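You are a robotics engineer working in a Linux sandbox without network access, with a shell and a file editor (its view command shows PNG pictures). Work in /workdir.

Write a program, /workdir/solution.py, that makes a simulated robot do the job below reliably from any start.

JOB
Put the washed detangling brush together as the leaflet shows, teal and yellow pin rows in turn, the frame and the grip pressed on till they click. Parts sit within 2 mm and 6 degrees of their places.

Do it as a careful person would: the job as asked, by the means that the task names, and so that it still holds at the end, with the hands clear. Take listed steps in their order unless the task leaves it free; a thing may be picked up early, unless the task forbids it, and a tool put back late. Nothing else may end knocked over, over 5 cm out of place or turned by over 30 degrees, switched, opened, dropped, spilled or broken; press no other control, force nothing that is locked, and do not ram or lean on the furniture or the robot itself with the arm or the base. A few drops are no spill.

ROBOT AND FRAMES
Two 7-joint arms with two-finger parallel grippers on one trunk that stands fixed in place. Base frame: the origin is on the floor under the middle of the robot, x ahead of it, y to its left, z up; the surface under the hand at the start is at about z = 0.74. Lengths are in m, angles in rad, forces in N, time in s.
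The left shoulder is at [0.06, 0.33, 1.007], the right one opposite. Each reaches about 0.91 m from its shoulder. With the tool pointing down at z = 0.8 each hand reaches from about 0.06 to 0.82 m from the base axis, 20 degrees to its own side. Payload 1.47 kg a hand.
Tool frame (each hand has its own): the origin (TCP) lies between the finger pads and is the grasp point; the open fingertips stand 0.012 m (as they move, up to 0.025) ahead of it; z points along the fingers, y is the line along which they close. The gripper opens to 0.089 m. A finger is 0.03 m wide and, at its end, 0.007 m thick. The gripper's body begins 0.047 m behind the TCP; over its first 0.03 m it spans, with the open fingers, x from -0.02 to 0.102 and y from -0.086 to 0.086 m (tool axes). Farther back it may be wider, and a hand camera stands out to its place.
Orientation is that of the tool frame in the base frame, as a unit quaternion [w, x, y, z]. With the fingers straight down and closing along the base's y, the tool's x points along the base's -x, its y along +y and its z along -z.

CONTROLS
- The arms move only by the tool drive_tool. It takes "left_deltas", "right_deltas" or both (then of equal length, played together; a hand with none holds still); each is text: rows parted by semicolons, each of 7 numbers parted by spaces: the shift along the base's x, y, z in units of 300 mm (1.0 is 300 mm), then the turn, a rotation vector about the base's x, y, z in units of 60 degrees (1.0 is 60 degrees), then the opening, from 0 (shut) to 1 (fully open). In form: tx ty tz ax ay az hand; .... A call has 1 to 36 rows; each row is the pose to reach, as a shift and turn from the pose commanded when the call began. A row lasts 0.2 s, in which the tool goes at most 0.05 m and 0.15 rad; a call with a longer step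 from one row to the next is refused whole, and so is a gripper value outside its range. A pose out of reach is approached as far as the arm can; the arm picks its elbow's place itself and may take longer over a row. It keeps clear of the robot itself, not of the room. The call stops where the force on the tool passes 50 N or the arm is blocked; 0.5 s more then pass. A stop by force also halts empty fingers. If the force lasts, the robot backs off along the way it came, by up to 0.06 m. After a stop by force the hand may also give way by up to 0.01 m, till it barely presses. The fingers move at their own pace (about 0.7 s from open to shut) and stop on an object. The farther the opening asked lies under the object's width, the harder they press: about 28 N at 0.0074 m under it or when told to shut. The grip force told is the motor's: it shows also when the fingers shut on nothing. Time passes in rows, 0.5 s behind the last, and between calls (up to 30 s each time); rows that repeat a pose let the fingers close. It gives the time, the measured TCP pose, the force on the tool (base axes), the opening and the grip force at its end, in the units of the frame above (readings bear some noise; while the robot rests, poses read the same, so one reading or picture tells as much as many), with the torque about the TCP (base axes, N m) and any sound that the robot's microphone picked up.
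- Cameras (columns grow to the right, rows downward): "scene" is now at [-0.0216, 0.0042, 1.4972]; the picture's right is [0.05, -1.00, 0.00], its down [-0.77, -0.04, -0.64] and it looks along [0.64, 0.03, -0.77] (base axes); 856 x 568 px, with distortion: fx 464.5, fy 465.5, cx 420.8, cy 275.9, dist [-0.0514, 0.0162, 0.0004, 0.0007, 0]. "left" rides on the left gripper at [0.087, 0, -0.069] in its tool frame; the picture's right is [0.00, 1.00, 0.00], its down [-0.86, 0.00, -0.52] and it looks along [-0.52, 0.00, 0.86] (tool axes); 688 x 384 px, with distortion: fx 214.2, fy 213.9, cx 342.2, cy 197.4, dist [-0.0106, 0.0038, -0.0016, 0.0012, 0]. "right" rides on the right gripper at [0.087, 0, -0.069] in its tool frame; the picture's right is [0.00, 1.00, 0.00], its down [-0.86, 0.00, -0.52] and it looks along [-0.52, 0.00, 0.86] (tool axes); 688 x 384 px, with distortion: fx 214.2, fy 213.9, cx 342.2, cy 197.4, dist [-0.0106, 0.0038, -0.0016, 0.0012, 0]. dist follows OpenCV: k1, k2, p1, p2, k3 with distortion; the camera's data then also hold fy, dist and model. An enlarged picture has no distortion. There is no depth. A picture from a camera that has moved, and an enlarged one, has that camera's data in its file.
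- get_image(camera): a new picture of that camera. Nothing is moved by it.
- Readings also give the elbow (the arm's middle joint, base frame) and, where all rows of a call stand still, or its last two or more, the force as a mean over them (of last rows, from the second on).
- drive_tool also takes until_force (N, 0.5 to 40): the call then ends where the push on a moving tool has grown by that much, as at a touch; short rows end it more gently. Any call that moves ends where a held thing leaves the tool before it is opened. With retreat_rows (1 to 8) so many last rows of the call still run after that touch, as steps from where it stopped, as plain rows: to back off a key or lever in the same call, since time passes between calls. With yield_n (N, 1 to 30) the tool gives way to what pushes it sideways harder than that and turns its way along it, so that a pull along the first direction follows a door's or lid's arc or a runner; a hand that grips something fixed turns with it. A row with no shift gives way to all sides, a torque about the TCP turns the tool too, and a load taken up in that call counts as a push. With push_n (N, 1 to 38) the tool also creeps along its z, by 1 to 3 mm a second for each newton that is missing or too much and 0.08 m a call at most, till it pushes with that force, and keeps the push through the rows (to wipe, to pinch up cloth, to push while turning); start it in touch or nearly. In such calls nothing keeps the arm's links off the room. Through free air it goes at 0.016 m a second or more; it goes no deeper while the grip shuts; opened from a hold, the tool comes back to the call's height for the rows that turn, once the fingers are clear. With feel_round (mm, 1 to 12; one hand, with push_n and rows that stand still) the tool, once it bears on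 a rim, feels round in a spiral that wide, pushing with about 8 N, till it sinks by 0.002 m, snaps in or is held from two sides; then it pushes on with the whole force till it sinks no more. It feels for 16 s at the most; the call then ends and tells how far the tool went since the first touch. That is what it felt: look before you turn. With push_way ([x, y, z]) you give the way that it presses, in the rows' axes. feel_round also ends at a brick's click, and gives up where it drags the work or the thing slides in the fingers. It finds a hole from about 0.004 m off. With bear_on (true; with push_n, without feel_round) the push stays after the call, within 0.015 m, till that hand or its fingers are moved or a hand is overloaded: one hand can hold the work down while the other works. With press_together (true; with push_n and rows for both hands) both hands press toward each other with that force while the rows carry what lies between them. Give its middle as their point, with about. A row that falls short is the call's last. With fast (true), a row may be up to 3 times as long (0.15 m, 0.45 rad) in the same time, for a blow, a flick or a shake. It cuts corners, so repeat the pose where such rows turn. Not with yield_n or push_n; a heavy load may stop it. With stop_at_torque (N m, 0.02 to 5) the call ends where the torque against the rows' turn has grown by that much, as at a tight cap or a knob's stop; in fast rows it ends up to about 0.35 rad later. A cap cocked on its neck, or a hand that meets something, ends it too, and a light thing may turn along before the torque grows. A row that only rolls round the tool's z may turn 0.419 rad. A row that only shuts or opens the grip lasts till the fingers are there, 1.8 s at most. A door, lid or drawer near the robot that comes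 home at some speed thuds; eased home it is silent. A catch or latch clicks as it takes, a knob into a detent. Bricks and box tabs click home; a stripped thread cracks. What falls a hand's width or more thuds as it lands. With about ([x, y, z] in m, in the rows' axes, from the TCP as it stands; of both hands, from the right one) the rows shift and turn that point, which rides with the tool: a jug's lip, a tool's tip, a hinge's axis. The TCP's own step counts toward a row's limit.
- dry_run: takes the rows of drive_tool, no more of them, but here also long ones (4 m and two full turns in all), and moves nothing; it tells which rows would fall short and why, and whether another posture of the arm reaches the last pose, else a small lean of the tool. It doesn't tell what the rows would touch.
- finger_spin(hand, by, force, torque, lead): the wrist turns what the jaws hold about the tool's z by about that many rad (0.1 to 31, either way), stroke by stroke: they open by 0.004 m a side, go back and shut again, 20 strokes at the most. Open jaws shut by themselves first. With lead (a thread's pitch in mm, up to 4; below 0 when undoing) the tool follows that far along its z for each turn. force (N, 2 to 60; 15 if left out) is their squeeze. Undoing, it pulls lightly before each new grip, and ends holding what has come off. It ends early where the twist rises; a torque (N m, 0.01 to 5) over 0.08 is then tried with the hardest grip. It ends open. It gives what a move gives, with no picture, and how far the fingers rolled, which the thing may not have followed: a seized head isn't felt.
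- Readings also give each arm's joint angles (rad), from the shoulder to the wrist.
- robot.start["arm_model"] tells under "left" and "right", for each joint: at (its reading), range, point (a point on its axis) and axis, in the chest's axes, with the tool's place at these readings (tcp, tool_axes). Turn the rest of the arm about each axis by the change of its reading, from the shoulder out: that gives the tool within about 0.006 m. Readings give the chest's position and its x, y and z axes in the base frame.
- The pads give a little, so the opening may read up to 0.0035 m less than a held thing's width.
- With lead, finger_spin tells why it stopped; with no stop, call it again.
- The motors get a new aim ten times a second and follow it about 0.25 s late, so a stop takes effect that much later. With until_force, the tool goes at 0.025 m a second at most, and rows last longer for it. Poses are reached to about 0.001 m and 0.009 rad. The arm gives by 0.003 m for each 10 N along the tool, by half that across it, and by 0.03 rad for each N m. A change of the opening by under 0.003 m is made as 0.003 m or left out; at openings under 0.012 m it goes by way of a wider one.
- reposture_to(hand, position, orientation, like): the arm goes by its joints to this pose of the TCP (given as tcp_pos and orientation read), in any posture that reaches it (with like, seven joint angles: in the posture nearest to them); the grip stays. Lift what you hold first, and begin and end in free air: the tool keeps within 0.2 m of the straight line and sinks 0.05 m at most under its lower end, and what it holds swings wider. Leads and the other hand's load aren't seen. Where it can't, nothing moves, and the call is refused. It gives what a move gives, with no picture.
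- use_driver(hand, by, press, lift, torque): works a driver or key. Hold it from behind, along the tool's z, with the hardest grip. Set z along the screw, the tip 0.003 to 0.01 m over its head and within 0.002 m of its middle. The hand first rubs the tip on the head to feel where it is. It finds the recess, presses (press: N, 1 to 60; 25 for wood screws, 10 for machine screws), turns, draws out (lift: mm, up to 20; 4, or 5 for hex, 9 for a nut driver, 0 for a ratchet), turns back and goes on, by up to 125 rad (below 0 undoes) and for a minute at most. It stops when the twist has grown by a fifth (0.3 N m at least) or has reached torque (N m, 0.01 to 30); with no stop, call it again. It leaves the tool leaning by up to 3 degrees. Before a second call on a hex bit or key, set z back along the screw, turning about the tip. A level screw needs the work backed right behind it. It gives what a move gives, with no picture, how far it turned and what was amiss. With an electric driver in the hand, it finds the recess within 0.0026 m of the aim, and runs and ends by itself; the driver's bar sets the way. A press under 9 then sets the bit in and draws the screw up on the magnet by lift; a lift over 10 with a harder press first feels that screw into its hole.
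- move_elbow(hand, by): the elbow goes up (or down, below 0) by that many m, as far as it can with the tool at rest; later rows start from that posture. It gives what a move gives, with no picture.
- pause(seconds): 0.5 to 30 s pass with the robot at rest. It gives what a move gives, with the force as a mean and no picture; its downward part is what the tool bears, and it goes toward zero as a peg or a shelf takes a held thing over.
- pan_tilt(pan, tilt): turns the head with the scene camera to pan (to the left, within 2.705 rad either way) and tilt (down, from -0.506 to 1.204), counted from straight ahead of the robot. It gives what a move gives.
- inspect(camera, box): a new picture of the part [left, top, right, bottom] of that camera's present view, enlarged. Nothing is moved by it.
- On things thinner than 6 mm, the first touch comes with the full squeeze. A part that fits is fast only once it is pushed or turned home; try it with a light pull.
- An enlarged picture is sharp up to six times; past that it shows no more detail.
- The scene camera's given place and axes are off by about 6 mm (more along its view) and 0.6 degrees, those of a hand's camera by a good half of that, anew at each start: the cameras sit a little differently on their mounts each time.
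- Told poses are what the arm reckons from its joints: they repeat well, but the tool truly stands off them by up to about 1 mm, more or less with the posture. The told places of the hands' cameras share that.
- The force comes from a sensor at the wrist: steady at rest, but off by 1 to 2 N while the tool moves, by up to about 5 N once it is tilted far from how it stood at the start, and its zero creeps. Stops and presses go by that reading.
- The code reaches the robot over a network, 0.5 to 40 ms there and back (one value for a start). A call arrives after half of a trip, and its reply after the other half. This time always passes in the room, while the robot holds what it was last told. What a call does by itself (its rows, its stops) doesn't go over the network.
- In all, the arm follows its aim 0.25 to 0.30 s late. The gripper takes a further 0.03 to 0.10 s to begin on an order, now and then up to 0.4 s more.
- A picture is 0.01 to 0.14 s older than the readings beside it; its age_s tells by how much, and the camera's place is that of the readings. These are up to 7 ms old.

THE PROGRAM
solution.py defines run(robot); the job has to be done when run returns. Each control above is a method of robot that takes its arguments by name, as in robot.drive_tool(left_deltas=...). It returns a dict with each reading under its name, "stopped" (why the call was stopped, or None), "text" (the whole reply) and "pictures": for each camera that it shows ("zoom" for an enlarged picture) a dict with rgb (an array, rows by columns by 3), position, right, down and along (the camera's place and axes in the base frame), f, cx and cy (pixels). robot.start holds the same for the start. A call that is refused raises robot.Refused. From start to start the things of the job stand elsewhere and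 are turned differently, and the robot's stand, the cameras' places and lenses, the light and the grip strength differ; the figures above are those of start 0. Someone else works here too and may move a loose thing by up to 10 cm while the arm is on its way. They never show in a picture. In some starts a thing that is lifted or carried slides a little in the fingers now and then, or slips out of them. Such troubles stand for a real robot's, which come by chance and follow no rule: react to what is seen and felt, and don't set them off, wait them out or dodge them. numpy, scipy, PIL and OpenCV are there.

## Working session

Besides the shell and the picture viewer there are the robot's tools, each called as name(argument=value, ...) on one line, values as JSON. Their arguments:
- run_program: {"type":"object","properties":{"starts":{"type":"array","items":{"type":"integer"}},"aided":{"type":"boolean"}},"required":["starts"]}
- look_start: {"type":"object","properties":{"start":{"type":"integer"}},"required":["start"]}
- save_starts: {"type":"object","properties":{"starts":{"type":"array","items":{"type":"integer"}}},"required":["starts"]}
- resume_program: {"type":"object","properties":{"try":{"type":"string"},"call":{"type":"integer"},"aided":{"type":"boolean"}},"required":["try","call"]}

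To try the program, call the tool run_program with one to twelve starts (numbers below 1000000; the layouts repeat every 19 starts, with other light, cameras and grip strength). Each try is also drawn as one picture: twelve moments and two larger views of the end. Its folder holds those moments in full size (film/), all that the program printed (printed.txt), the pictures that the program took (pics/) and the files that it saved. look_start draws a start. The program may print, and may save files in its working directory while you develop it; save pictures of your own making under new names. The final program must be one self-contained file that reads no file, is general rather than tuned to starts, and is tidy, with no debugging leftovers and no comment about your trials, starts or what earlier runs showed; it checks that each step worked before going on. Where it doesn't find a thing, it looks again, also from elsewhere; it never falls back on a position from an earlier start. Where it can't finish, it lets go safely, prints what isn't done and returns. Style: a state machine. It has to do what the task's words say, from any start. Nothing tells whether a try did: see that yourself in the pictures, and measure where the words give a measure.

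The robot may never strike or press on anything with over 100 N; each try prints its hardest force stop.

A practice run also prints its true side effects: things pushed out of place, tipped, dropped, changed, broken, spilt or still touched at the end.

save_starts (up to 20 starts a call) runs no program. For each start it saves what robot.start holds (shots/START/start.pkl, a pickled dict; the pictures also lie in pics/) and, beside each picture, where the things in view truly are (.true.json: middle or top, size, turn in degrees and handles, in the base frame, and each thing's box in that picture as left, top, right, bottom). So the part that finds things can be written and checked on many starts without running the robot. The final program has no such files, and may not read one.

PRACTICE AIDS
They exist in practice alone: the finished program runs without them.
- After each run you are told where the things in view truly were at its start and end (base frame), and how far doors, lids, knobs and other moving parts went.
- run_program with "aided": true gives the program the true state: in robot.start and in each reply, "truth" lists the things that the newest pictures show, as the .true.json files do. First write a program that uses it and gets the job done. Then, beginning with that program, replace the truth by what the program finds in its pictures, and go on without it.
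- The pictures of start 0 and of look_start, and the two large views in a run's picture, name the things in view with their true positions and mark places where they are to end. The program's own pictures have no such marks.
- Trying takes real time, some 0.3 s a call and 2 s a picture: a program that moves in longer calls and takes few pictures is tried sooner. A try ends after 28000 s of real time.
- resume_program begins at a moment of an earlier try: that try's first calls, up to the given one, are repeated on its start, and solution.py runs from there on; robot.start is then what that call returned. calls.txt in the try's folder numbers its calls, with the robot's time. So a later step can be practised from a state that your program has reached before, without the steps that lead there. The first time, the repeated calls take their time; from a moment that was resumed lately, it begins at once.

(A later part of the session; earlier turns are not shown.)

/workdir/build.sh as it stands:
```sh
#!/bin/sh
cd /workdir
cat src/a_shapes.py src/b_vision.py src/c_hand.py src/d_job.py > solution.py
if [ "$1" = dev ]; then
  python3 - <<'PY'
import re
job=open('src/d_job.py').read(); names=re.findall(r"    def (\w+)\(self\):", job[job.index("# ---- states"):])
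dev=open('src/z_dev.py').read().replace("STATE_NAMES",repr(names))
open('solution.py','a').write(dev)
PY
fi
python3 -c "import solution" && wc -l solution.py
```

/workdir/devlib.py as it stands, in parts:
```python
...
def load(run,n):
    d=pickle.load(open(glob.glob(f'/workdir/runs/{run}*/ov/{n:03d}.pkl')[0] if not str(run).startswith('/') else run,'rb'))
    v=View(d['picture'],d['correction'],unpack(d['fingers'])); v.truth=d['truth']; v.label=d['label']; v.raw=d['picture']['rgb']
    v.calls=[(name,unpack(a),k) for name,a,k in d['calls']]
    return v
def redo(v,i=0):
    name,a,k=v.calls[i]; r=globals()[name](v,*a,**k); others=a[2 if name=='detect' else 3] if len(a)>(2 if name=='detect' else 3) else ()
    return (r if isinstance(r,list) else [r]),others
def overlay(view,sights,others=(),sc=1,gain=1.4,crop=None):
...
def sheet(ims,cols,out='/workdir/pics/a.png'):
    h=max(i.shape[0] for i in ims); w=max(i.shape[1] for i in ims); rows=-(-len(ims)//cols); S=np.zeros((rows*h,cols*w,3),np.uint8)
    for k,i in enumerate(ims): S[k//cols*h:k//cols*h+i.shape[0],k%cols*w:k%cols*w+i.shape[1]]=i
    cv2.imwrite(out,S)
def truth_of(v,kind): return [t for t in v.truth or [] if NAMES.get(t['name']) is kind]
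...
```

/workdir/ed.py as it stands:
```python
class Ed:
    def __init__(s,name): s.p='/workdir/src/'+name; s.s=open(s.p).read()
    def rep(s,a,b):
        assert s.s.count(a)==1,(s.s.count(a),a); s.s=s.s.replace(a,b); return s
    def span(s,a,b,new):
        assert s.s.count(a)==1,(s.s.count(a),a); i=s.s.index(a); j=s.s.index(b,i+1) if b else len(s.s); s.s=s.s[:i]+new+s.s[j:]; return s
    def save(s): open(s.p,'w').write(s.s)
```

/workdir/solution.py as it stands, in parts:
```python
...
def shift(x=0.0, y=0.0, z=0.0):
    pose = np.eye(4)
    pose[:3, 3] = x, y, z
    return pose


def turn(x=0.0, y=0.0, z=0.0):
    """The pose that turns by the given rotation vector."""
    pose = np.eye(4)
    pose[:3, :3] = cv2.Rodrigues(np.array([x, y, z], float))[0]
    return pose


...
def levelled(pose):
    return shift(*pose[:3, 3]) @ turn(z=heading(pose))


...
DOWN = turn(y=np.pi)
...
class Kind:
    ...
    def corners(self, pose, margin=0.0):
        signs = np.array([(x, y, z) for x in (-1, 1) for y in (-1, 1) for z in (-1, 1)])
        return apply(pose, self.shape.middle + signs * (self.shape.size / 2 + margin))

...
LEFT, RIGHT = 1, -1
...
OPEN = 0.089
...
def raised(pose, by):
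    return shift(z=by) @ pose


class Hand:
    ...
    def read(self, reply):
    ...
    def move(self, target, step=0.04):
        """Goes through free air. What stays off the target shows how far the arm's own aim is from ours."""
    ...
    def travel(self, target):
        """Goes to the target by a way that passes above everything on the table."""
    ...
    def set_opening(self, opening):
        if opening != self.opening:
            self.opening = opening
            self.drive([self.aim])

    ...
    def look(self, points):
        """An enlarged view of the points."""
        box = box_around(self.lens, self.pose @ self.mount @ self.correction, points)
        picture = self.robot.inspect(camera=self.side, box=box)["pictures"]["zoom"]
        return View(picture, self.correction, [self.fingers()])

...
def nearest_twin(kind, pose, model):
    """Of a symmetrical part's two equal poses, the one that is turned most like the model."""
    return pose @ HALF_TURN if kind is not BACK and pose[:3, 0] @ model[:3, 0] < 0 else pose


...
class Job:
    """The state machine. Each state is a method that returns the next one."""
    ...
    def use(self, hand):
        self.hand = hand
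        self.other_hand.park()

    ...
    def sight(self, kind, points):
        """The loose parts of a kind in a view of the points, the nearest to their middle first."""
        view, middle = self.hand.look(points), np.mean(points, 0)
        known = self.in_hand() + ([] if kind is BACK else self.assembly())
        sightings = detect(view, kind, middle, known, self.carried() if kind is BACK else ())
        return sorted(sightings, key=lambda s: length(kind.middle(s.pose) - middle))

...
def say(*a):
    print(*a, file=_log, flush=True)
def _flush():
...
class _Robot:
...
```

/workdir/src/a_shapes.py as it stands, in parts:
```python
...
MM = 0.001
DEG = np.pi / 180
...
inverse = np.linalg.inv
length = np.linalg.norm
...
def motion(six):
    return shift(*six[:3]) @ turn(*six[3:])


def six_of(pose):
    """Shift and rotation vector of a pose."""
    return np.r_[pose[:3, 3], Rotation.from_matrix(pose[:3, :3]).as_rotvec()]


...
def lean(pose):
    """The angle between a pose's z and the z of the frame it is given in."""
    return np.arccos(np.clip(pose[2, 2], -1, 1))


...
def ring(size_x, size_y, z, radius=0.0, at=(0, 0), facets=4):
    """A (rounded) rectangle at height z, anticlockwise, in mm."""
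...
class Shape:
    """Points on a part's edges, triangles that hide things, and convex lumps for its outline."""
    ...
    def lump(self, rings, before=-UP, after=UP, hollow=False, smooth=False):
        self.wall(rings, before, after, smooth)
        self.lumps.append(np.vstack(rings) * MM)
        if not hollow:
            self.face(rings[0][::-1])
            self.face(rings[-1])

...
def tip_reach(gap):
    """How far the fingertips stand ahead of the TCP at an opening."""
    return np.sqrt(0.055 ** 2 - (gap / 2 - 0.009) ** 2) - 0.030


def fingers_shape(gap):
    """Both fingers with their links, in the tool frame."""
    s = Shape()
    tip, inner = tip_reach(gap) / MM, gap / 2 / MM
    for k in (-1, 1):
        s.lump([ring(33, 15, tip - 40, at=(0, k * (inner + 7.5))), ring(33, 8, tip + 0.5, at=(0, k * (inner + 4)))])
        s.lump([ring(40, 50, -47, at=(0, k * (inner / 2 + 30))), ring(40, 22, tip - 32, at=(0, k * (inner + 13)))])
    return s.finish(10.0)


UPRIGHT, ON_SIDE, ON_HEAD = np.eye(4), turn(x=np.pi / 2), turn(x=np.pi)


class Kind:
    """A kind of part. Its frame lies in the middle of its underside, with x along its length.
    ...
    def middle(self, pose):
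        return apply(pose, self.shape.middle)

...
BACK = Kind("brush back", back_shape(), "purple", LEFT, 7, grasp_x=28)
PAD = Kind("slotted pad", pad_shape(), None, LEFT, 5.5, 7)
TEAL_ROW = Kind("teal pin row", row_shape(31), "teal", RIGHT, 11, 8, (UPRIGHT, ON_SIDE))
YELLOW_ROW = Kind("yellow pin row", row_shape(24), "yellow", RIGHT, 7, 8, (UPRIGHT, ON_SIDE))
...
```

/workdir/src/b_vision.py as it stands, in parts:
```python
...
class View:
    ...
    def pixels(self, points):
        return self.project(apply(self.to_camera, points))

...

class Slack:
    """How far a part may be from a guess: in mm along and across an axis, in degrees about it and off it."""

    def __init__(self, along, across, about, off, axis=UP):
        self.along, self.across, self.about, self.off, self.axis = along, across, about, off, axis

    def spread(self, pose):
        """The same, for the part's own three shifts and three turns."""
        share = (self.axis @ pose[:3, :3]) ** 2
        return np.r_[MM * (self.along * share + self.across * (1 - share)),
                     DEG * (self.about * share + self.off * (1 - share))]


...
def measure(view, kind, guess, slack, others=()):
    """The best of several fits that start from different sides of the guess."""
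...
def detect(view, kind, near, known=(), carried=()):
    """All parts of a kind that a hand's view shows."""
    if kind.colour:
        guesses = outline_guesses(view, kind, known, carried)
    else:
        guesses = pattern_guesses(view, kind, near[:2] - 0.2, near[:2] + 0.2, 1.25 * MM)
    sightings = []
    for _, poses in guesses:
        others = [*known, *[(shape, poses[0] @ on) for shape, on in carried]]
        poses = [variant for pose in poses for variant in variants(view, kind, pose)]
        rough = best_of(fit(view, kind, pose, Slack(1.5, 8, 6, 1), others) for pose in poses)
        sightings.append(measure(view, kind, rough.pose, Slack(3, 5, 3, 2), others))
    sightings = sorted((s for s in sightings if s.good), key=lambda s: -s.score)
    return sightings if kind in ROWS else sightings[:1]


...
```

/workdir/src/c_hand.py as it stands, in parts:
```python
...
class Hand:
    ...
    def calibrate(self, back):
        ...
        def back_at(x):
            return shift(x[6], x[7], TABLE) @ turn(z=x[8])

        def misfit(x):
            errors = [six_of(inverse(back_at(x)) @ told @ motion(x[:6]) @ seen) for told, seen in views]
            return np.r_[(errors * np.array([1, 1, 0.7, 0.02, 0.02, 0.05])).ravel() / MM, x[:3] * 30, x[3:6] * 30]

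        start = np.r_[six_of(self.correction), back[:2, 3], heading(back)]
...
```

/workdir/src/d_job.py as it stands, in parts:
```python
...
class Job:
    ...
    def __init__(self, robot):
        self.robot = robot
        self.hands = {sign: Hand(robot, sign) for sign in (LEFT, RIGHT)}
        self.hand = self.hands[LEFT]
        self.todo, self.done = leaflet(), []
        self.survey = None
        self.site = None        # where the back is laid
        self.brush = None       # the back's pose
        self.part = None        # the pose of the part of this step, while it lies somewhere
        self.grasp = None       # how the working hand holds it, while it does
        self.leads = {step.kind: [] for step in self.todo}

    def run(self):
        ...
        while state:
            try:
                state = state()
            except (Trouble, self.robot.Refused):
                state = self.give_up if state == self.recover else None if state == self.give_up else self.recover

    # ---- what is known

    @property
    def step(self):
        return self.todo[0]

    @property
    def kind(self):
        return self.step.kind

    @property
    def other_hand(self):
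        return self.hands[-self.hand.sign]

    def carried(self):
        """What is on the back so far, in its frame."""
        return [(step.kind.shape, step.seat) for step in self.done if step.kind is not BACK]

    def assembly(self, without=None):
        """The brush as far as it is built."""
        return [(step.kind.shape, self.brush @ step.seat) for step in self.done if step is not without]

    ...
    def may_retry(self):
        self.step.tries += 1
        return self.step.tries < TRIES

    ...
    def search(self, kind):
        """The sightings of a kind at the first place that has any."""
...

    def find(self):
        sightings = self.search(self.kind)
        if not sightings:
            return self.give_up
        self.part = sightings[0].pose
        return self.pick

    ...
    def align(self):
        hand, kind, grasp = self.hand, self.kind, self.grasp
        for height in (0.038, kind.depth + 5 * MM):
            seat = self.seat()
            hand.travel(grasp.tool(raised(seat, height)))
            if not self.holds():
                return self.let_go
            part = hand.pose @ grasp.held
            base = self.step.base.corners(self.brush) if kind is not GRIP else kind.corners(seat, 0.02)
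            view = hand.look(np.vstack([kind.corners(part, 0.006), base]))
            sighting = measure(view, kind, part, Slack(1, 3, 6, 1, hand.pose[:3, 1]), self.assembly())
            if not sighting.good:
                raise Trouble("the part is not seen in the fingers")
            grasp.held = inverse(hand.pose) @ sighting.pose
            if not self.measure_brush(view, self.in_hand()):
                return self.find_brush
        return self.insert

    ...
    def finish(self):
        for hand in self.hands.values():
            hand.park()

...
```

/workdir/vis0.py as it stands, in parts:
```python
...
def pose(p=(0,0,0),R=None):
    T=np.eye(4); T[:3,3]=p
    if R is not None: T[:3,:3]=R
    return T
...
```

View /workdir/pics/a.png

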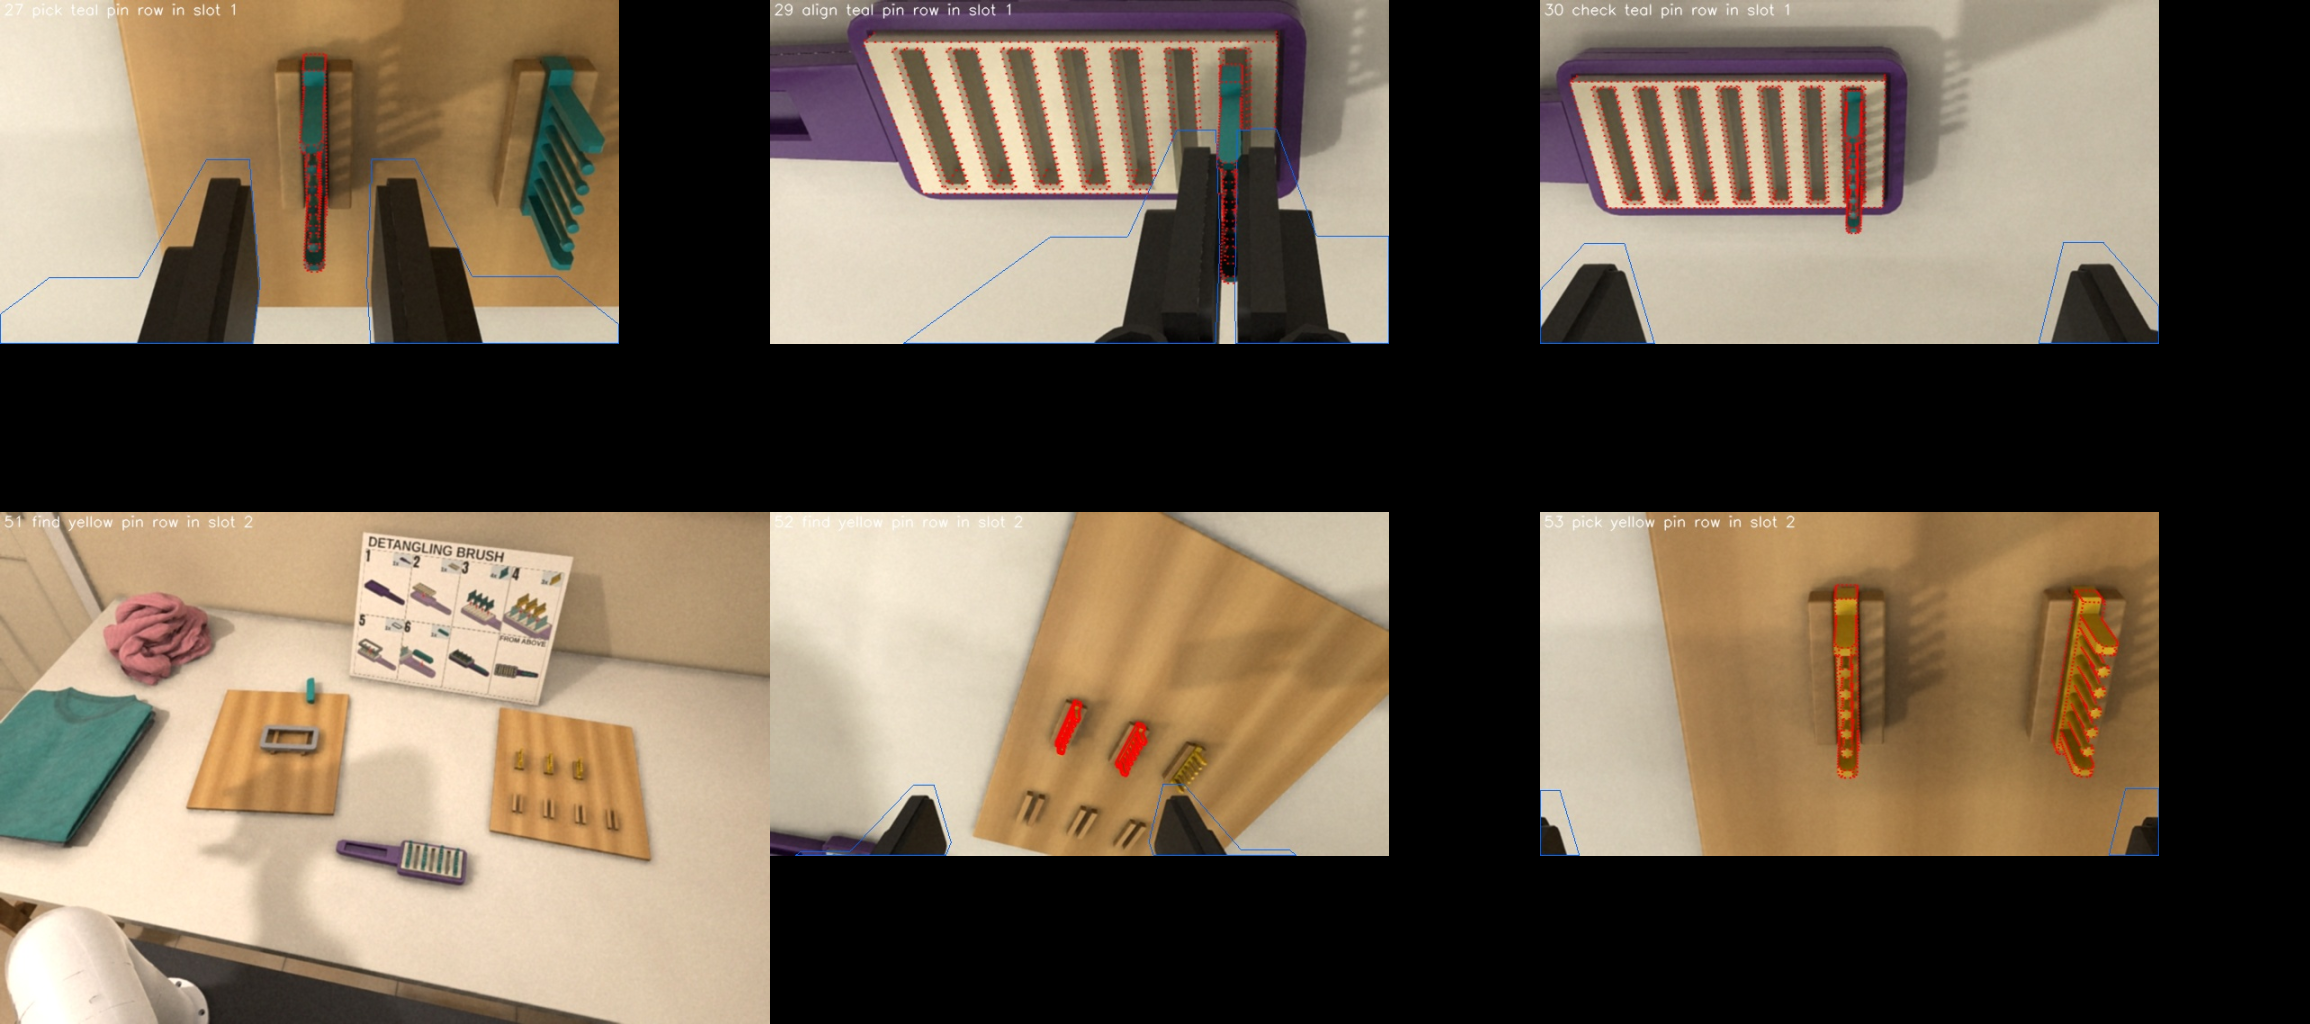

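```bash
cd /workdir
cat > t2.py <<'EOF'
from devlib import *
TZ={BACK:747.5,PAD:753.5,TEAL_ROW:763.5,YELLOW_ROW:760}
for n in (5,6,7,8,9,10,11,12,13,14,15,16,18,19,20,23,26,27,30,36,54):
    out=[]
    for g in (1,1.5,2.2):
        v=load('008',n); v.image=cv2.GaussianBlur((v.raw/128.).astype(np.float32)**g*128/g,(0,0),0.8)
        r,o=redo(v,-1); s=r[0]; out.append('%5.1f l%.1f s%.2f'%(s.kind.middle(s.pose)[2]*1e3-TZ[s.kind],lean(s.pose)/DEG,s.support))
    print(n,s.kind.name[:8],'d%.0f'%(length(v.pose[:3,3]-s.pose[:3,3])*1e3),' | '.join(out))
EOF
python3 t2.py
```

```text
5 brush ba d210  -0.7 l0.8 s0.75 |  -0.7 l0.8 s0.73 |  -0.7 l1.0 s0.64
6 brush ba d143   0.4 l0.2 s0.81 |   0.3 l0.2 s0.77 |   0.2 l0.4 s0.69
7 brush ba d145   0.1 l0.4 s0.79 |   0.1 l0.4 s0.75 |   0.0 l0.4 s0.66
8 brush ba d210  -0.3 l0.5 s0.86 |  -0.3 l0.5 s0.80 |  -0.3 l0.5 s0.73
9 brush ba d209  -1.3 l0.3 s0.83 |  -1.4 l0.3 s0.82 |  -1.5 l0.4 s0.76
10 brush ba d144  -0.0 l0.1 s0.82 |  -0.1 l0.2 s0.79 |  -0.1 l0.3 s0.70
11 brush ba d210  -0.2 l0.6 s0.78 |  -0.3 l0.5 s0.73 |  -0.4 l0.5 s0.67
12 brush ba d144   0.3 l0.4 s0.87 |   0.2 l0.3 s0.83 |   0.2 l0.3 s0.78
13 brush ba d147  -0.3 l0.7 s0.89 |  -0.3 l0.7 s0.88 |  -0.5 l0.9 s0.79
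14 brush ba d211  -1.4 l1.2 s0.84 |  -1.4 l1.2 s0.82 |  -1.5 l1.2 s0.77
15 brush ba d212  -1.7 l1.0 s0.94 |  -1.7 l1.0 s0.92 |  -1.8 l1.1 s0.89
16 brush ba d144  -0.7 l0.7 s0.89 |  -0.7 l0.7 s0.87 |  -0.8 l0.8 s0.82
18 slotted  d214   1.3 l0.6 s0.80 |   1.4 l0.7 s0.82 |   1.6 l0.7 s0.80
19 slotted  d167   1.9 l0.5 s0.92 |   1.9 l0.5 s0.91 |   1.9 l0.5 s0.90
20 slotted  d140   1.3 l0.4 s0.90 |   1.3 l0.4 s0.90 |   1.3 l0.4 s0.91
23 brush ba d173   0.7 l0.1 s0.79 |   0.7 l0.0 s0.75 |   0.7 l0.0 s0.72
26 teal pin d179   1.3 l0.5 s0.82 |   1.4 l0.4 s0.78 |   1.3 l0.3 s0.68
27 teal pin d158   1.5 l0.5 s0.74 |   1.4 l0.4 s0.70 |   1.3 l0.3 s0.62
30 slotted  d190   1.2 l0.4 s0.81 |   1.2 l0.4 s0.81 |   1.2 l0.4 s0.81
36 slotted  d186   1.1 l0.4 s0.80 |   1.1 l0.4 s0.80 |   1.1 l0.4 s0.79
54 yellow p d152   1.3 l1.0 s0.74 |   1.3 l1.0 s0.74 |   1.3 l1.0 s0.72
```

```bash
cd /workdir && python3 - <<'EOF'
from ed import Ed
e=Ed('a_shapes.py')
e.span('def fingers_shape','UPRIGHT, ON_SIDE','''def fingers_shape(gap):
    """Both fingers with their links, in the tool frame; a narrow gap is too dark to see into."""
    s = Shape()
    tip, inner = tip_reach(gap) / MM, gap / 2 / MM
    for k in (-1, 1):
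        for wide, near, far, top, end in ((31, 0, 8, 45, 0), (28, 6, 17, 50, 16), (28, 8, 34, 70, 34)):
            at = (0, k * (inner + (near + far) / 2))
            s.lump([ring(wide, far - near, tip - top, at=at), ring(wide, far - near, tip - end, at=at)])
    if gap < 0.01:
        s.lump([ring(28, 2 * inner + 2, tip - 45), ring(28, 2 * inner + 2, tip - 1)])
    return s.finish(10.0)


''')
e.save()
e=Ed('b_vision.py')
e.span('''    @property
    def good''','class Slack','''    @property
    def likely(self):
        return self.support > (0.25 if self.kind.colour else 0.5) and self.cover > 0.75

    @property
    def good(self):
        return self.support > 0.45 and self.likely


''')
e.rep("(s for s in sightings if s.good)","(s for s in sightings if s.likely)")
e.save()
e=Ed('c_hand.py')
e.rep('''            errors = [six_of(inverse(back_at(x)) @ told @ motion(x[:6]) @ seen) for told, seen in views]
            return np.r_[(errors * np.array([1, 1, 0.7, 0.02, 0.02, 0.05])).ravel() / MM, x[:3] * 30, x[3:6] * 30]
''','''            errors = [six_of(inverse(back_at(x)) @ told @ motion(x[:6]) @ seen) / MM
                      * (1, 1, 1 if seen[2, 3] < 0.17 else 0.2, 0.02, 0.02, 0.05) for told, seen in views]
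            return np.r_[np.ravel(errors), x[:6] * 30]
''')
e.save()
e=Ed('d_job.py')
e.rep('''        self.leads = {step.kind: [] for step in self.todo}
''','''        self.leads = {step.kind: [] for step in self.todo}      # places to look for each kind
        self.spares = {step.kind: [] for step in self.todo}     # poses of further parts that were seen
''')
e.rep('''    def find(self):
        sightings = self.search(self.kind)
''','''    def find(self):
        if self.spares[self.kind]:
            self.part = self.spares[self.kind].pop(0)
            return self.pick
        sightings = self.search(self.kind)
''')
e.rep('''        if not sightings:
            return self.find if self.may_retry() else self.give_up
        expected,''','''        if not sightings:
            return self.find if self.may_retry() else self.give_up
        self.spares[kind] = [s.pose for s in sightings[1:] if s.good]
        expected,''')
e.rep('''            sighting = measure(view, kind, part, Slack(1, 3, 6, 1, hand.pose[:3, 1]), self.assembly())
''','''            still, slid = (measure(view, kind, part, Slack(0.7, across, about, 0.7, hand.pose[:3, 1]), self.assembly())
                           for across, about in ((0.5, 0.7), (3, 6)))
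            sighting = slid if slid.score > still.score + 0.08 else still
''')
e.save()
EOF
./build.sh dev
```

```text
1401 solution.py
```

run_program(starts=[0], aided=true)

```text
start 0: the program ran to its end; ended at 529 s after 399 calls; force stops 0; side effects: none; picture: runs/009_start0/film.png
truly, at the start (base frame, m): brush back middle [0.582, 0.053, 0.748], turned -141.0 degrees; slotted pad middle [0.479, 0.253, 0.753], turned 159.0 degrees; long pin row middle [0.524, -0.135, 0.763], turned -91.0 degrees; short pin row middle [0.624, -0.137, 0.76], turned -91.0 degrees; long pin row middle [0.523, -0.19, 0.763], turned -91.0 degrees; short pin row middle [0.623, -0.192, 0.76], turned -91.0 degrees; long pin row middle [0.522, -0.245, 0.763], turned -91.0 degrees; short pin row middle [0.621, -0.247, 0.76], turned -91.0 degrees; long pin row middle [0.52, -0.3, 0.763], turned -91.0 degrees; grey frame middle [0.585, 0.314, 0.759], turned -82.0 degrees; handle grip middle [0.729, 0.314, 0.755], turned -164.0 degrees; parts board middle [0.57, 0.342, 0.747], turned -82.0 degrees; parts board middle [0.612, -0.227, 0.747], turned -91.0 degrees
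truly, at the end (base frame, m): brush back middle [0.37, 0.053, 0.748], turned 89.0 degrees; slotted pad middle [0.369, 0.0, 0.753], turned 89.0 degrees; long pin row middle [0.368, -0.013, 0.767], turned -91.0 degrees; short pin row middle [0.443, -0.053, 0.752], turned -93.0 degrees; long pin row middle [0.368, -0.039, 0.766], turned -91.0 degrees; short pin row middle [0.368, -0.026, 0.763], turned -91.0 degrees; long pin row middle [0.369, 0.012, 0.767], turned -91.0 degrees; short pin row middle [0.368, 0.0, 0.763], turned -91.0 degrees; long pin row middle [0.369, 0.039, 0.767], turned -91.0 degrees; grey frame middle [0.585, 0.314, 0.759], turned -82.0 degrees; handle grip middle [0.729, 0.314, 0.755], turned -164.0 degrees; folded teal t-shirt middle [0.453, 0.746, 0.769], turned -89.0 degrees; folded grey t-shirt middle [0.47, 0.751, 0.749], turned -91.0 degrees
pad in the back [-0.1 -0.2  0.3 -0.3  0.2 -0.2]
teal pin row in slot 1 [-0.1 -0.3  0.6 -0.1  0.3  0.2]
teal pin row in slot 3 [-0.2  0.1  0.9 -0.1  0.5 -0.1]
teal pin row in slot 5 [-0.2  0.2  0.4  0.7  0.5 -0.1]
teal pin row in slot 7 [-0.1  0.3  0.   1.1  0.8  0.6]
yellow pin row in slot 2 [ 0.2  0.1  0.3  0.3  0.  -0.3]
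yellow pin row in slot 4 [ 0.  -0.2  0.5 -0.3  0.2  0.4]
Not done: yellow pin row in slot 6; frame pressed on; grip pressed in
```

```bash
cd /workdir; grep calib runs/009_start0/log.txt; sed -n '/yellow pin row in slot 2/,$p' runs/009_start0/log.txt | head -120 | cut -c1-220; wc -l runs/009_start0/log.txt
```

```text
      calib left [0.3 2.5 1.4] [0.14, 0.28, -0.11] (array([374.9,   1.6, 740. ]), np.float64(90.51)) res 0.49
      calib right [ 2.7  1.1 -0.4] [0.59, 0.14, 0.03] (array([374.1,   1.3, 740. ]), np.float64(90.3)) res 0.51
  270 c202 FIND [yellow pin row in slot 2] try 0 right gap 88.4
      v56 detect yellow pin row [ 624.2 -137.2  759.7] y-1.1 l1.1 s0.48 c0.95 err [ 0.2 -1.2 -0.3]
      v56 detect yellow pin row [ 619.3 -197.4  751.5] y1.7 l2.2 s0.35 c0.98 err [-3.7 -6.4 -8.5] BAD
      v56 detect yellow pin row [ 609.7 -265.8  744.5] y-10.7 l89.1 s0.38 c0.80 err [-11.3 -19.8 -15.5] BAD
  280 c207 PICK [yellow pin row in slot 2] try 0 right gap 88.4
      v57 detect yellow pin row [ 623.9 -137.2  760.9] y-1.3 l0.9 s0.74 c0.96 err [-0.1 -1.2  0.9]
      v57 detect yellow pin row [ 619.1 -194.3  756.5] y-2.5 l4.0 s0.69 c0.98 err [-3.9 -3.3 -3.5]
      v58 measure yellow pin row [ 623.6 -137.4  761.2] y-1.4 l1.2 s0.78 c0.98 err [-0.4 -1.4  1.2]
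      feel right 6N -> False left [-0.   0.2  0. ] f [ 0.3  0.1 -0.1] gap 22.4
  292 c215 CARRY [yellow pin row in slot 2] try 0 right gap 4.4
  292 c215 ALIGN [yellow pin row in slot 2] try 0 right gap 4.4
      >> stopped in row 7 (right hand): the held thing left the tool; the commanded pose is now the measured one
      !! Trouble stopped in row 7 (right hand): the held thing left the tool; the commanded pose is now the measured one
  294 c217 RECOVER [yellow pin row in slot 2] try 0 right gap 0.0
  296 c218 CARRY [yellow pin row in slot 2] try 1 right gap 0.0
  296 c218 LET_GO [yellow pin row in slot 2] try 1 right gap 0.0
  298 c220 FIND [yellow pin row in slot 2] try 2 right gap 24.8
  298 c220 PICK [yellow pin row in slot 2] try 2 right gap 24.8
      v59 detect yellow pin row [ 622.2 -192.3  760.8] y-1.2 l0.6 s0.80 c0.99 err [-0.8 -1.3  0.8]
      v59 detect yellow pin row [ 617.2 -249.7  756.5] y-2.7 l4.5 s0.72 c0.99 err [-3.8 -3.7 -3.5]
      v60 measure yellow pin row [ 622.3 -192.3  760.9] y-1.4 l1.2 s0.79 c0.99 err [-0.7 -1.3  0.9]
      feel right 6N -> False left [ 0.3 -0.2  0.2] f [0.3 0.2 0.1] gap 22.4
  309 c228 CARRY [yellow pin row in slot 2] try 2 right gap 4.4
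  309 c228 ALIGN [yellow pin row in slot 2] try 2 right gap 4.4
      v61 measure yellow pin row [368.  -28.3 802. ] y-1.6 l1.5 s0.80 c0.95 err [ 0.  -1.3  1. ]
      v61 measure yellow pin row [368.3 -28.3 803.7] y-1.5 l2.3 s0.83 c0.95 err [ 0.3 -1.3  2.7]
      v61 measure slotted pad [368.6  -1.5 754.2] y88.3 l0.6 s0.78 c1.00 err [ 0.6 -1.5  1.2]
      v62 measure yellow pin row [368.3 -27.1 776.7] y-1.6 l0.8 s0.84 c0.95 err [ 0.3 -1.1  0.7]
      v62 measure yellow pin row [367.9 -27.1 777.5] y-1.6 l2.3 s0.91 c0.98 err [-0.1 -1.1  1.5]
      v62 measure slotted pad [368.4  -1.5 754.1] y88.4 l0.6 s0.82 c1.00 err [ 0.4 -1.5  1.1]
  314 c234 INSERT [yellow pin row in slot 2] try 2 right gap 4.4
      feel right 8N -> False left [0.2 0.4 0.9] f [-0.6 -0.3  2.7] gap 4.4
  320 c238 CHECK [yellow pin row in slot 2] try 2 right gap 8.2
      v63 measure yellow pin row [368.6 -27.5 764.1] y178.3 l0.9 s0.60 c0.92 err [ 0.6 -1.5  1.1]
      v63 measure slotted pad [369.5  -1.5 754.1] y88.6 l0.6 s0.78 c1.00 err [ 0.5 -1.5  1.1]
  322 c240 NEXT_STEP [yellow pin row in slot 2] try 2 right gap 88.4
  322 c240 FIND [yellow pin row in slot 4] try 0 right gap 88.4
  322 c240 PICK [yellow pin row in slot 4] try 0 right gap 88.4
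      v64 detect yellow pin row [ 621.1 -246.5  760.6] y-1.1 l0.6 s0.79 c0.99 err [ 0.1 -0.5  0.6]
      v65 measure yellow pin row [ 621.  -246.3  761. ] y-1.3 l1.1 s0.76 c0.99 err [ 0.  -0.3  1. ]
      feel right 6N -> False left [ 0.2  0.6 -0.1] f [0.5 0.1 0.2] gap 23.1
  333 c248 CARRY [yellow pin row in slot 4] try 0 right gap 4.4
  333 c248 ALIGN [yellow pin row in slot 4] try 0 right gap 4.4
      >> stopped in row 4 (right hand): the held thing left the tool; the commanded pose is now the measured one
      !! Trouble stopped in row 4 (right hand): the held thing left the tool; the commanded pose is now the measured one
  335 c250 RECOVER [yellow pin row in slot 4] try 0 right gap 0.0
  336 c251 CARRY [yellow pin row in slot 4] try 1 right gap 0.0
  336 c251 LET_GO [yellow pin row in slot 4] try 1 right gap 0.0
  339 c253 FIND [yellow pin row in slot 4] try 2 right gap 24.8
      v66 detect yellow pin row [ 585.4 -223.6  760.3] y6.1 l1.1 s0.30 c0.96 err [ 0.4 -0.6  0.3] BAD
  341 c256 PICK [yellow pin row in slot 4] try 2 right gap 88.7
      v67 detect yellow pin row [ 584.9 -223.7  761. ] y6.5 l0.8 s0.80 c0.98 err [-0.1 -0.7  1. ]
      v68 measure yellow pin row [ 584.9 -223.5  761.2] y6.3 l1.2 s0.86 c0.98 err [-0.1 -0.5  1.2]
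      feel right 6N -> False left [-0.1  0.2 -0.3] f [0.1 0.2 0.2] gap 23.1
  351 c264 CARRY [yellow pin row in slot 4] try 2 right gap 4.4
  351 c264 ALIGN [yellow pin row in slot 4] try 2 right gap 4.4
      v69 measure yellow pin row [369.6  -1.7 801.2] y-1.4 l0.7 s0.82 c0.94 err [-0.4 -0.7  1.2]
      v69 measure yellow pin row [369.7  -1.7 802.6] y-1.4 l2.4 s0.85 c0.96 err [-0.3 -0.7  2.6]
      v69 measure slotted pad [369.   -1.6 754.4] y88.5 l0.6 s0.78 c1.00 err [ 0.  -1.6  1.4]
      v70 measure yellow pin row [369.4  -1.3 777.3] y-2.3 l0.7 s0.83 c0.94 err [ 0.4 -1.3  1.3]
      v70 measure yellow pin row [368.9  -1.3 777.7] y-2.2 l2.0 s0.89 c0.97 err [-0.1 -1.3  1.7]
      v70 measure slotted pad [368.8  -1.6 754.4] y88.6 l0.5 s0.80 c1.00 err [-0.2 -1.6  1.4]
  357 c270 INSERT [yellow pin row in slot 4] try 2 right gap 4.4
      feel right 8N -> False left [-0.1  0.1 -0.1] f [0.6 0.1 1.4] gap 4.4
  362 c274 CHECK [yellow pin row in slot 4] try 2 right gap 8.2
      v71 measure yellow pin row [369.1  -1.1 764.3] y179.2 l0.7 s0.60 c0.91 err [ 1.1 -1.1  1.3]
      v71 measure slotted pad [369.3  -1.3 754.3] y88.9 l0.5 s0.82 c1.00 err [ 0.3 -1.3  1.3]
  364 c276 NEXT_STEP [yellow pin row in slot 4] try 2 right gap 88.7
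  364 c276 FIND [yellow pin row in slot 6] try 0 right gap 88.7
      v72 detect yellow pin row: none
      v73 detect yellow pin row: none
      v74 detect yellow pin row: none
      v75 detect yellow pin row: none
      v76 detect yellow pin row: none
      v77 detect yellow pin row: none
      v78 detect yellow pin row: none
      v79 detect yellow pin row: none
      v80 detect yellow pin row: none
      v82 detect yellow pin row: none
      v83 detect yellow pin row: none
      v84 detect yellow pin row: none
      v85 detect yellow pin row: none
      >> right hand out of reach, approached as far as the arm can: row 22 (row 22: the arm would meet the other arm; short by 0.03 m and 0.035 rad)
      >> right hand out of reach, approached as far as the arm can: row 1 (row 1: the arm would meet the other arm; short by 0.029 m and 0.035 rad)
      >> right hand out of reach, approached as far as the arm can: row 1 (row 1: the arm would meet the other arm; short by 0.03 m and 0.035 rad)
      !! Trouble the right hand does not get there
  408 c309 RECOVER [yellow pin row in slot 6] try 0 right gap 88.7
  410 c310 FIND [yellow pin row in slot 6] try 1 right gap 88.7
      >> right hand out of reach, approached as far as the arm can: row 21 (row 21: the arm would meet the robot's body; short by 0.04 m and 0.087 rad)
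      v87 detect yellow pin row: none
      v88 detect yellow pin row: none
      v89 detect yellow pin row: none
      v90 detect yellow pin row: none
      v91 detect yellow pin row: none
      v92 detect yellow pin row [433.  -49.5 750.5] y171.7 l1.2 s0.27 c0.80 err [ 0.   2.5 -1.5] BAD
  430 c326 PICK [yellow pin row in slot 6] try 1 right gap 88.7
      v93 detect yellow pin row [433.5 -52.5 753.1] y-3.3 l0.9 s0.64 c0.84 err [ 0.5 -0.5  1.1]
      v94 measure yellow pin row [433.8 -52.6 753.5] y176.7 l1.1 s0.76 c0.89 err [ 0.8 -0.6  1.5]
      feel right 6N -> False left [-0.3 -0.2 -0. ] f [0.  0.  0.3] gap 22.8
      >> stopped in row 5 (right hand): the held thing left the tool; the commanded pose is now the measured one
      !! Trouble stopped in row 5 (right hand): the held thing left the tool; the commanded pose is now the measured one
  440 c334 RECOVER [yellow pin row in slot 6] try 1 right gap 0.0
  442 c335 CARRY [yellow pin row in slot 6] try 2 right gap 0.0
  442 c335 LET_GO [yellow pin row in slot 6] try 2 right gap 0.0
  444 c337 FIND [yellow pin row in slot 6] try 3 right gap 24.8
      v95 detect yellow pin row: none
      v96 detect yellow pin row: none
      v98 detect yellow pin row: none
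      v99 detect yellow pin row: none
      v100 detect yellow pin row: none
      v101 detect yellow pin row: none
      v102 detect yellow pin row: none
      v103 detect yellow pin row: none
      v104 detect yellow pin row: none
      v105 detect yellow pin row: none
      v106 detect yellow pin row: none
      v107 detect yellow pin row: none
      v108 detect yellow pin row: none
      v109 detect yellow pin row: none
      v110 detect yellow pin row: none
303 runs/009_start0/log.txt
```

```bash
cd /workdir && sed -n '/^  444 c337/,$p' runs/009_start0/log.txt | grep -v ': none' | cut -c1-200 | head -30; cat > t2.py <<'EOF'
from devlib import *
ims=[]
for n in range(72,125):
    try: v=load('009',n)
    except Exception: continue
    T=[t['centre'] for t in truth_of(v,YELLOW_ROW) if t['centre'][0]>0.4]
    if T and v.fingers:
        u=v.pixels(np.array(T[0]))
        if (u>30).all() and (u<v.size-30).all():
            im=overlay(v,[],(),3,crop=(u[0]-30,u[1]-30,u[0]+30,u[1]+30)); cv2.putText(im,str(n),(2,14),0,.5,(0,0,255)); 
            m=cv2.resize(v.masks['yellow'][int(u[1]-30):int(u[1]+30),int(u[0]-30):int(u[0]+30)].astype(np.uint8)*255,None,fx=3,fy=3,interpolation=0)
            ims.append(np.hstack([im[:180,:180],np.dstack([m]*3)[:180,:180]]))
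sheet(ims[:15],5)
EOF
python3 t2.py
```

```text
  444 c337 FIND [yellow pin row in slot 6] try 3 right gap 24.8
      >> right hand out of reach, approached as far as the arm can: row 3 (row 3: the arm is stretched; short by 0.005 m and 0.052 rad)
      >> right hand out of reach, approached as far as the arm can: row 1 (row 1: the arm is stretched; short by 0.007 m and 0.087 rad)
      >> right hand out of reach, approached as far as the arm can: row 1 (row 1: the arm is stretched; short by 0.007 m and 0.087 rad)
      !! Trouble the right hand does not get there
  519 c395 RECOVER [yellow pin row in slot 6] try 3 right gap 88.7
      >> right hand out of reach, approached as far as the arm can: row 3 (row 3: the arm is stretched; short by 0.008 m and 0.0 rad)
      >> right hand out of reach, approached as far as the arm can: row 2 (row 2: the arm is stretched; short by 0.008 m and 0.0 rad)
      >> right hand out of reach, approached as far as the arm can: row 1 (row 1: the arm is stretched; short by 0.006 m and 0.0 rad)
      !! Trouble the right hand does not get there
  522 c398 GIVE_UP [yellow pin row in slot 6] try 3 right gap 88.7
  522 c398 FINISH [yellow pin row in slot 6] try 3 right gap 88.7
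cpu 61
```

View /workdir/pics/a.png

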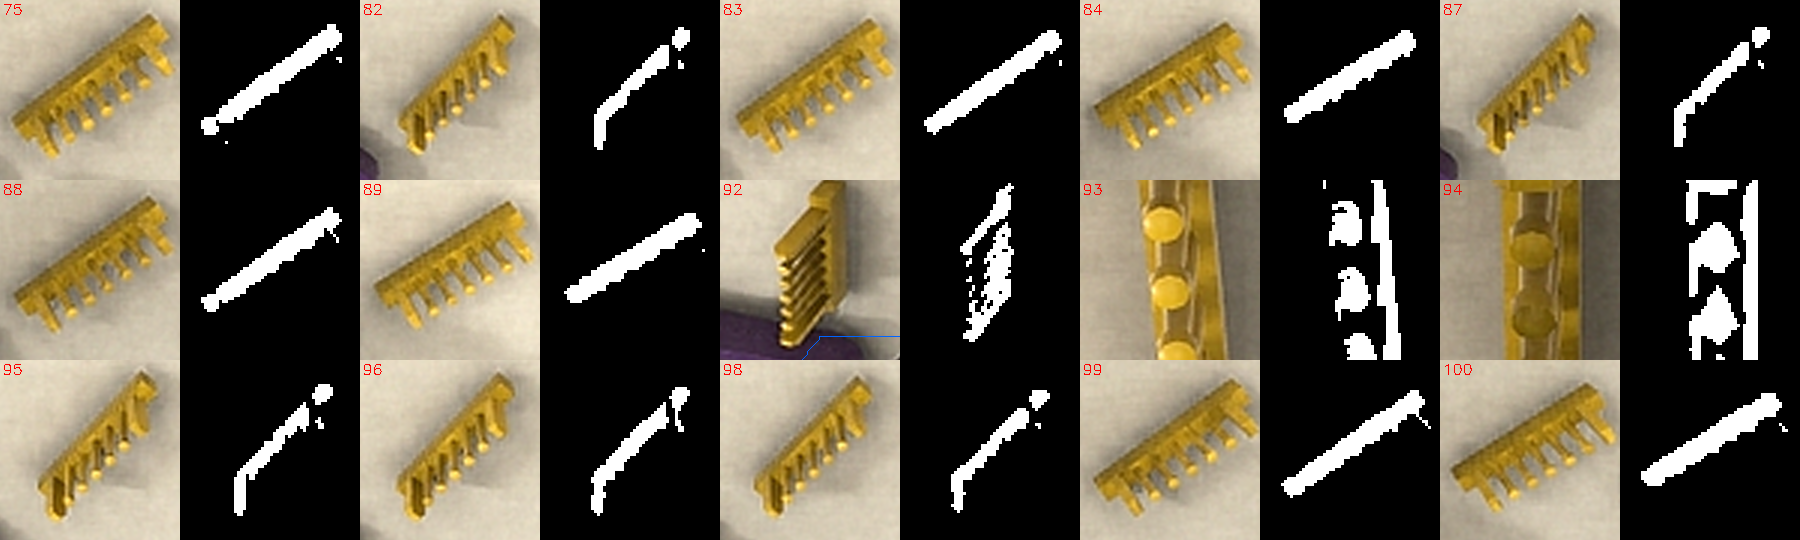

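```bash
cd /workdir
cat > ex2.py <<'EOF'

def run(robot):
    robot=_Robot(robot); job=Job(robot); R=job.hands[RIGHT]; job.use(R); kind=YELLOW_ROW
    R.correction=motion(np.r_[np.array([2.7,1.1,-0.4])*MM,np.array([.59,.14,.03])*DEG])
    part=shift(0.623,-0.192,0.748)@turn(z=-1*DEG)
    def tool(x,bite,pitch=0):
        return part@shift(x*MM,0,(24-bite)*MM)@turn(z=np.pi)@DOWN@turn(y=pitch*DEG)@shift(z=-tip_reach(0.0045))
    R.travel(tool(0,7)@shift(z=-0.045))
    part=nearest_twin(kind,job.sight(kind,kind.corners(part,0.012))[0].pose,part); part[2,3]=0.748; part=levelled(part)
    R.set_opening(0.016)
    for x,bite,pitch in [(12,4-7.5,-30),(0,7,0),(0,5,0),(0,3,0),(-8,3,0),(-8,2,0),(-8,1,0),(-8,7,0),(-29,7,0),(-30,7,0),(-31,7,0),(-32,7,0),(-33,7,0),(30,7,0),(31,7,0),(32,7,0),(-31,13,0),(-32,13,0),(-33,13,0)]:
        T=tool(x,bite,pitch); R.move(raised(T,0.012),0.01); R.move(T,0.005); R.set_opening(0.0); g=R.gap; f=R.force
        R.read(robot.pause(seconds=1)); say(x,bite,pitch,'gap %.1f %.1f'%(g*1e3,R.gap*1e3),f,(R.pose-T)[:3,3]*1e3)
        if pitch or (x,bite)==(-8,7): R.look(kind.corners(part,0.012))
        R.set_opening(0.016); R.move(raised(T,0.012),0.01)
    R.opening=OPEN; R.travel(tool(0,7)@shift(z=-0.045)); job.sight(kind,kind.corners(part,0.012)); _flush()
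EOF
./build.sh dev; cat ex2.py >> solution.py
```

```text
1401 solution.py
```

run_program(starts=[0], aided=true)

```text
start 0: the program crashed; ended at 17 s after 11 calls; force stops 0; side effects: none; picture: runs/010_start0/film.png
truly, at the start (base frame, m): brush back middle [0.582, 0.053, 0.748], turned -141.0 degrees; slotted pad middle [0.479, 0.253, 0.753], turned 159.0 degrees; long pin row middle [0.524, -0.135, 0.763], turned -91.0 degrees; short pin row middle [0.624, -0.137, 0.76], turned -91.0 degrees; long pin row middle [0.523, -0.19, 0.763], turned -91.0 degrees; short pin row middle [0.623, -0.192, 0.76], turned -91.0 degrees; long pin row middle [0.522, -0.245, 0.763], turned -91.0 degrees; short pin row middle [0.621, -0.247, 0.76], turned -91.0 degrees; long pin row middle [0.52, -0.3, 0.763], turned -91.0 degrees; grey frame middle [0.585, 0.314, 0.759], turned -82.0 degrees; handle grip middle [0.729, 0.314, 0.755], turned -164.0 degrees; parts board middle [0.57, 0.342, 0.747], turned -82.0 degrees; parts board middle [0.612, -0.227, 0.747], turned -91.0 degrees
truly, at the end (base frame, m): brush back middle [0.582, 0.053, 0.748], turned -141.0 degrees; slotted pad middle [0.479, 0.253, 0.753], turned 159.0 degrees; long pin row middle [0.524, -0.135, 0.763], turned -91.0 degrees; short pin row middle [0.624, -0.137, 0.76], turned -91.0 degrees; long pin row middle [0.523, -0.19, 0.763], turned -91.0 degrees; short pin row middle [0.623, -0.192, 0.76], turned -91.0 degrees; long pin row middle [0.522, -0.245, 0.763], turned -91.0 degrees; short pin row middle [0.621, -0.247, 0.76], turned -91.0 degrees; long pin row middle [0.52, -0.3, 0.763], turned -91.0 degrees; grey frame middle [0.585, 0.314, 0.759], turned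 -82.0 degrees; handle grip middle [0.729, 0.314, 0.755], turned -164.0 degrees; parts board middle [0.612, -0.227, 0.747], turned -91.0 degrees; leaflet middle [0.894, 0.032, 0.873], turned -92.0 degrees; folded teal t-shirt middle [0.453, 0.746, 0.769], turned -89.0 degrees; folded grey t-shirt middle [0.47, 0.751, 0.749], turned -91.0 degrees
Traceback (most recent call last):
  File "solution.py", line 1413, in run
    T=tool(x,bite,pitch); R.move(raised(T,0.012),0.01); R.move(T,0.005); R.set_opening(0.0); g=R.gap; f=R.force
                          ~~~~~~^^^^^^^^^^^^^^^^^^^^^^
  File "solution.py", line 801, in move
    raise Trouble("the %s hand does not get there" % self.side)
<run_path>.Trouble: the right hand does not get there
```

```bash
cd /workdir; cut -c1-200 runs/010_start0/log.txt
```

```text
      v1 detect yellow pin row [ 622.9 -192.6  761.3] y-1.2 l0.8 s0.77 c0.98 err [-0.1 -0.6  1.3]
      v1 detect yellow pin row [ 621.8 -247.5  761.3] y-0.9 l1.0 s0.72 c0.93 err [ 0.8 -0.5  1.3]
      v1 detect yellow pin row [ 623.7 -137.6  760.6] y-1.3 l1.2 s0.67 c0.85 err [-0.3 -0.6  0.6]
      >> right hand out of reach, approached as far as the arm can: row 1 (row 1: the arm is stretched; short by 0.003 m and 0.035 rad)
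```

```bash
cd /workdir && sed -i 's/(12,4-7.5,-30)/(10,4-7.5,30),(10,6-7.5,30)/' ex2.py; ./build.sh dev; cat ex2.py >> solution.py
```

```text
1401 solution.py
```

run_program(starts=[0], aided=true)

```text
start 0: the program ran to its end; ended at 146 s after 135 calls; force stops 0; side effects: none; picture: runs/011_start0/film.png
truly, at the start (base frame, m): brush back middle [0.582, 0.053, 0.748], turned -141.0 degrees; slotted pad middle [0.479, 0.253, 0.753], turned 159.0 degrees; long pin row middle [0.524, -0.135, 0.763], turned -91.0 degrees; short pin row middle [0.624, -0.137, 0.76], turned -91.0 degrees; long pin row middle [0.523, -0.19, 0.763], turned -91.0 degrees; short pin row middle [0.623, -0.192, 0.76], turned -91.0 degrees; long pin row middle [0.522, -0.245, 0.763], turned -91.0 degrees; short pin row middle [0.621, -0.247, 0.76], turned -91.0 degrees; long pin row middle [0.52, -0.3, 0.763], turned -91.0 degrees; grey frame middle [0.585, 0.314, 0.759], turned -82.0 degrees; handle grip middle [0.729, 0.314, 0.755], turned -164.0 degrees; parts board middle [0.57, 0.342, 0.747], turned -82.0 degrees; parts board middle [0.612, -0.227, 0.747], turned -91.0 degrees
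truly, at the end (base frame, m): brush back middle [0.582, 0.053, 0.748], turned -141.0 degrees; slotted pad middle [0.479, 0.253, 0.753], turned 159.0 degrees; long pin row middle [0.524, -0.135, 0.763], turned -91.0 degrees; short pin row middle [0.624, -0.137, 0.76], turned -91.0 degrees; long pin row middle [0.523, -0.19, 0.763], turned -91.0 degrees; short pin row middle [0.628, -0.192, 0.76], turned -91.0 degrees; long pin row middle [0.522, -0.245, 0.763], turned -91.0 degrees; short pin row middle [0.622, -0.247, 0.76], turned -91.0 degrees; long pin row middle [0.521, -0.3, 0.763], turned -91.0 degrees; grey frame middle [0.585, 0.314, 0.759], turned -82.0 degrees; handle grip middle [0.729, 0.314, 0.755], turned -164.0 degrees; parts board middle [0.612, -0.227, 0.747], turned -91.0 degrees; leaflet middle [0.894, 0.032, 0.873], turned -92.0 degrees; folded teal t-shirt middle [0.453, 0.746, 0.769], turned -89.0 degrees; folded grey t-shirt middle [0.47, 0.751, 0.749], turned -91.0 degrees
```

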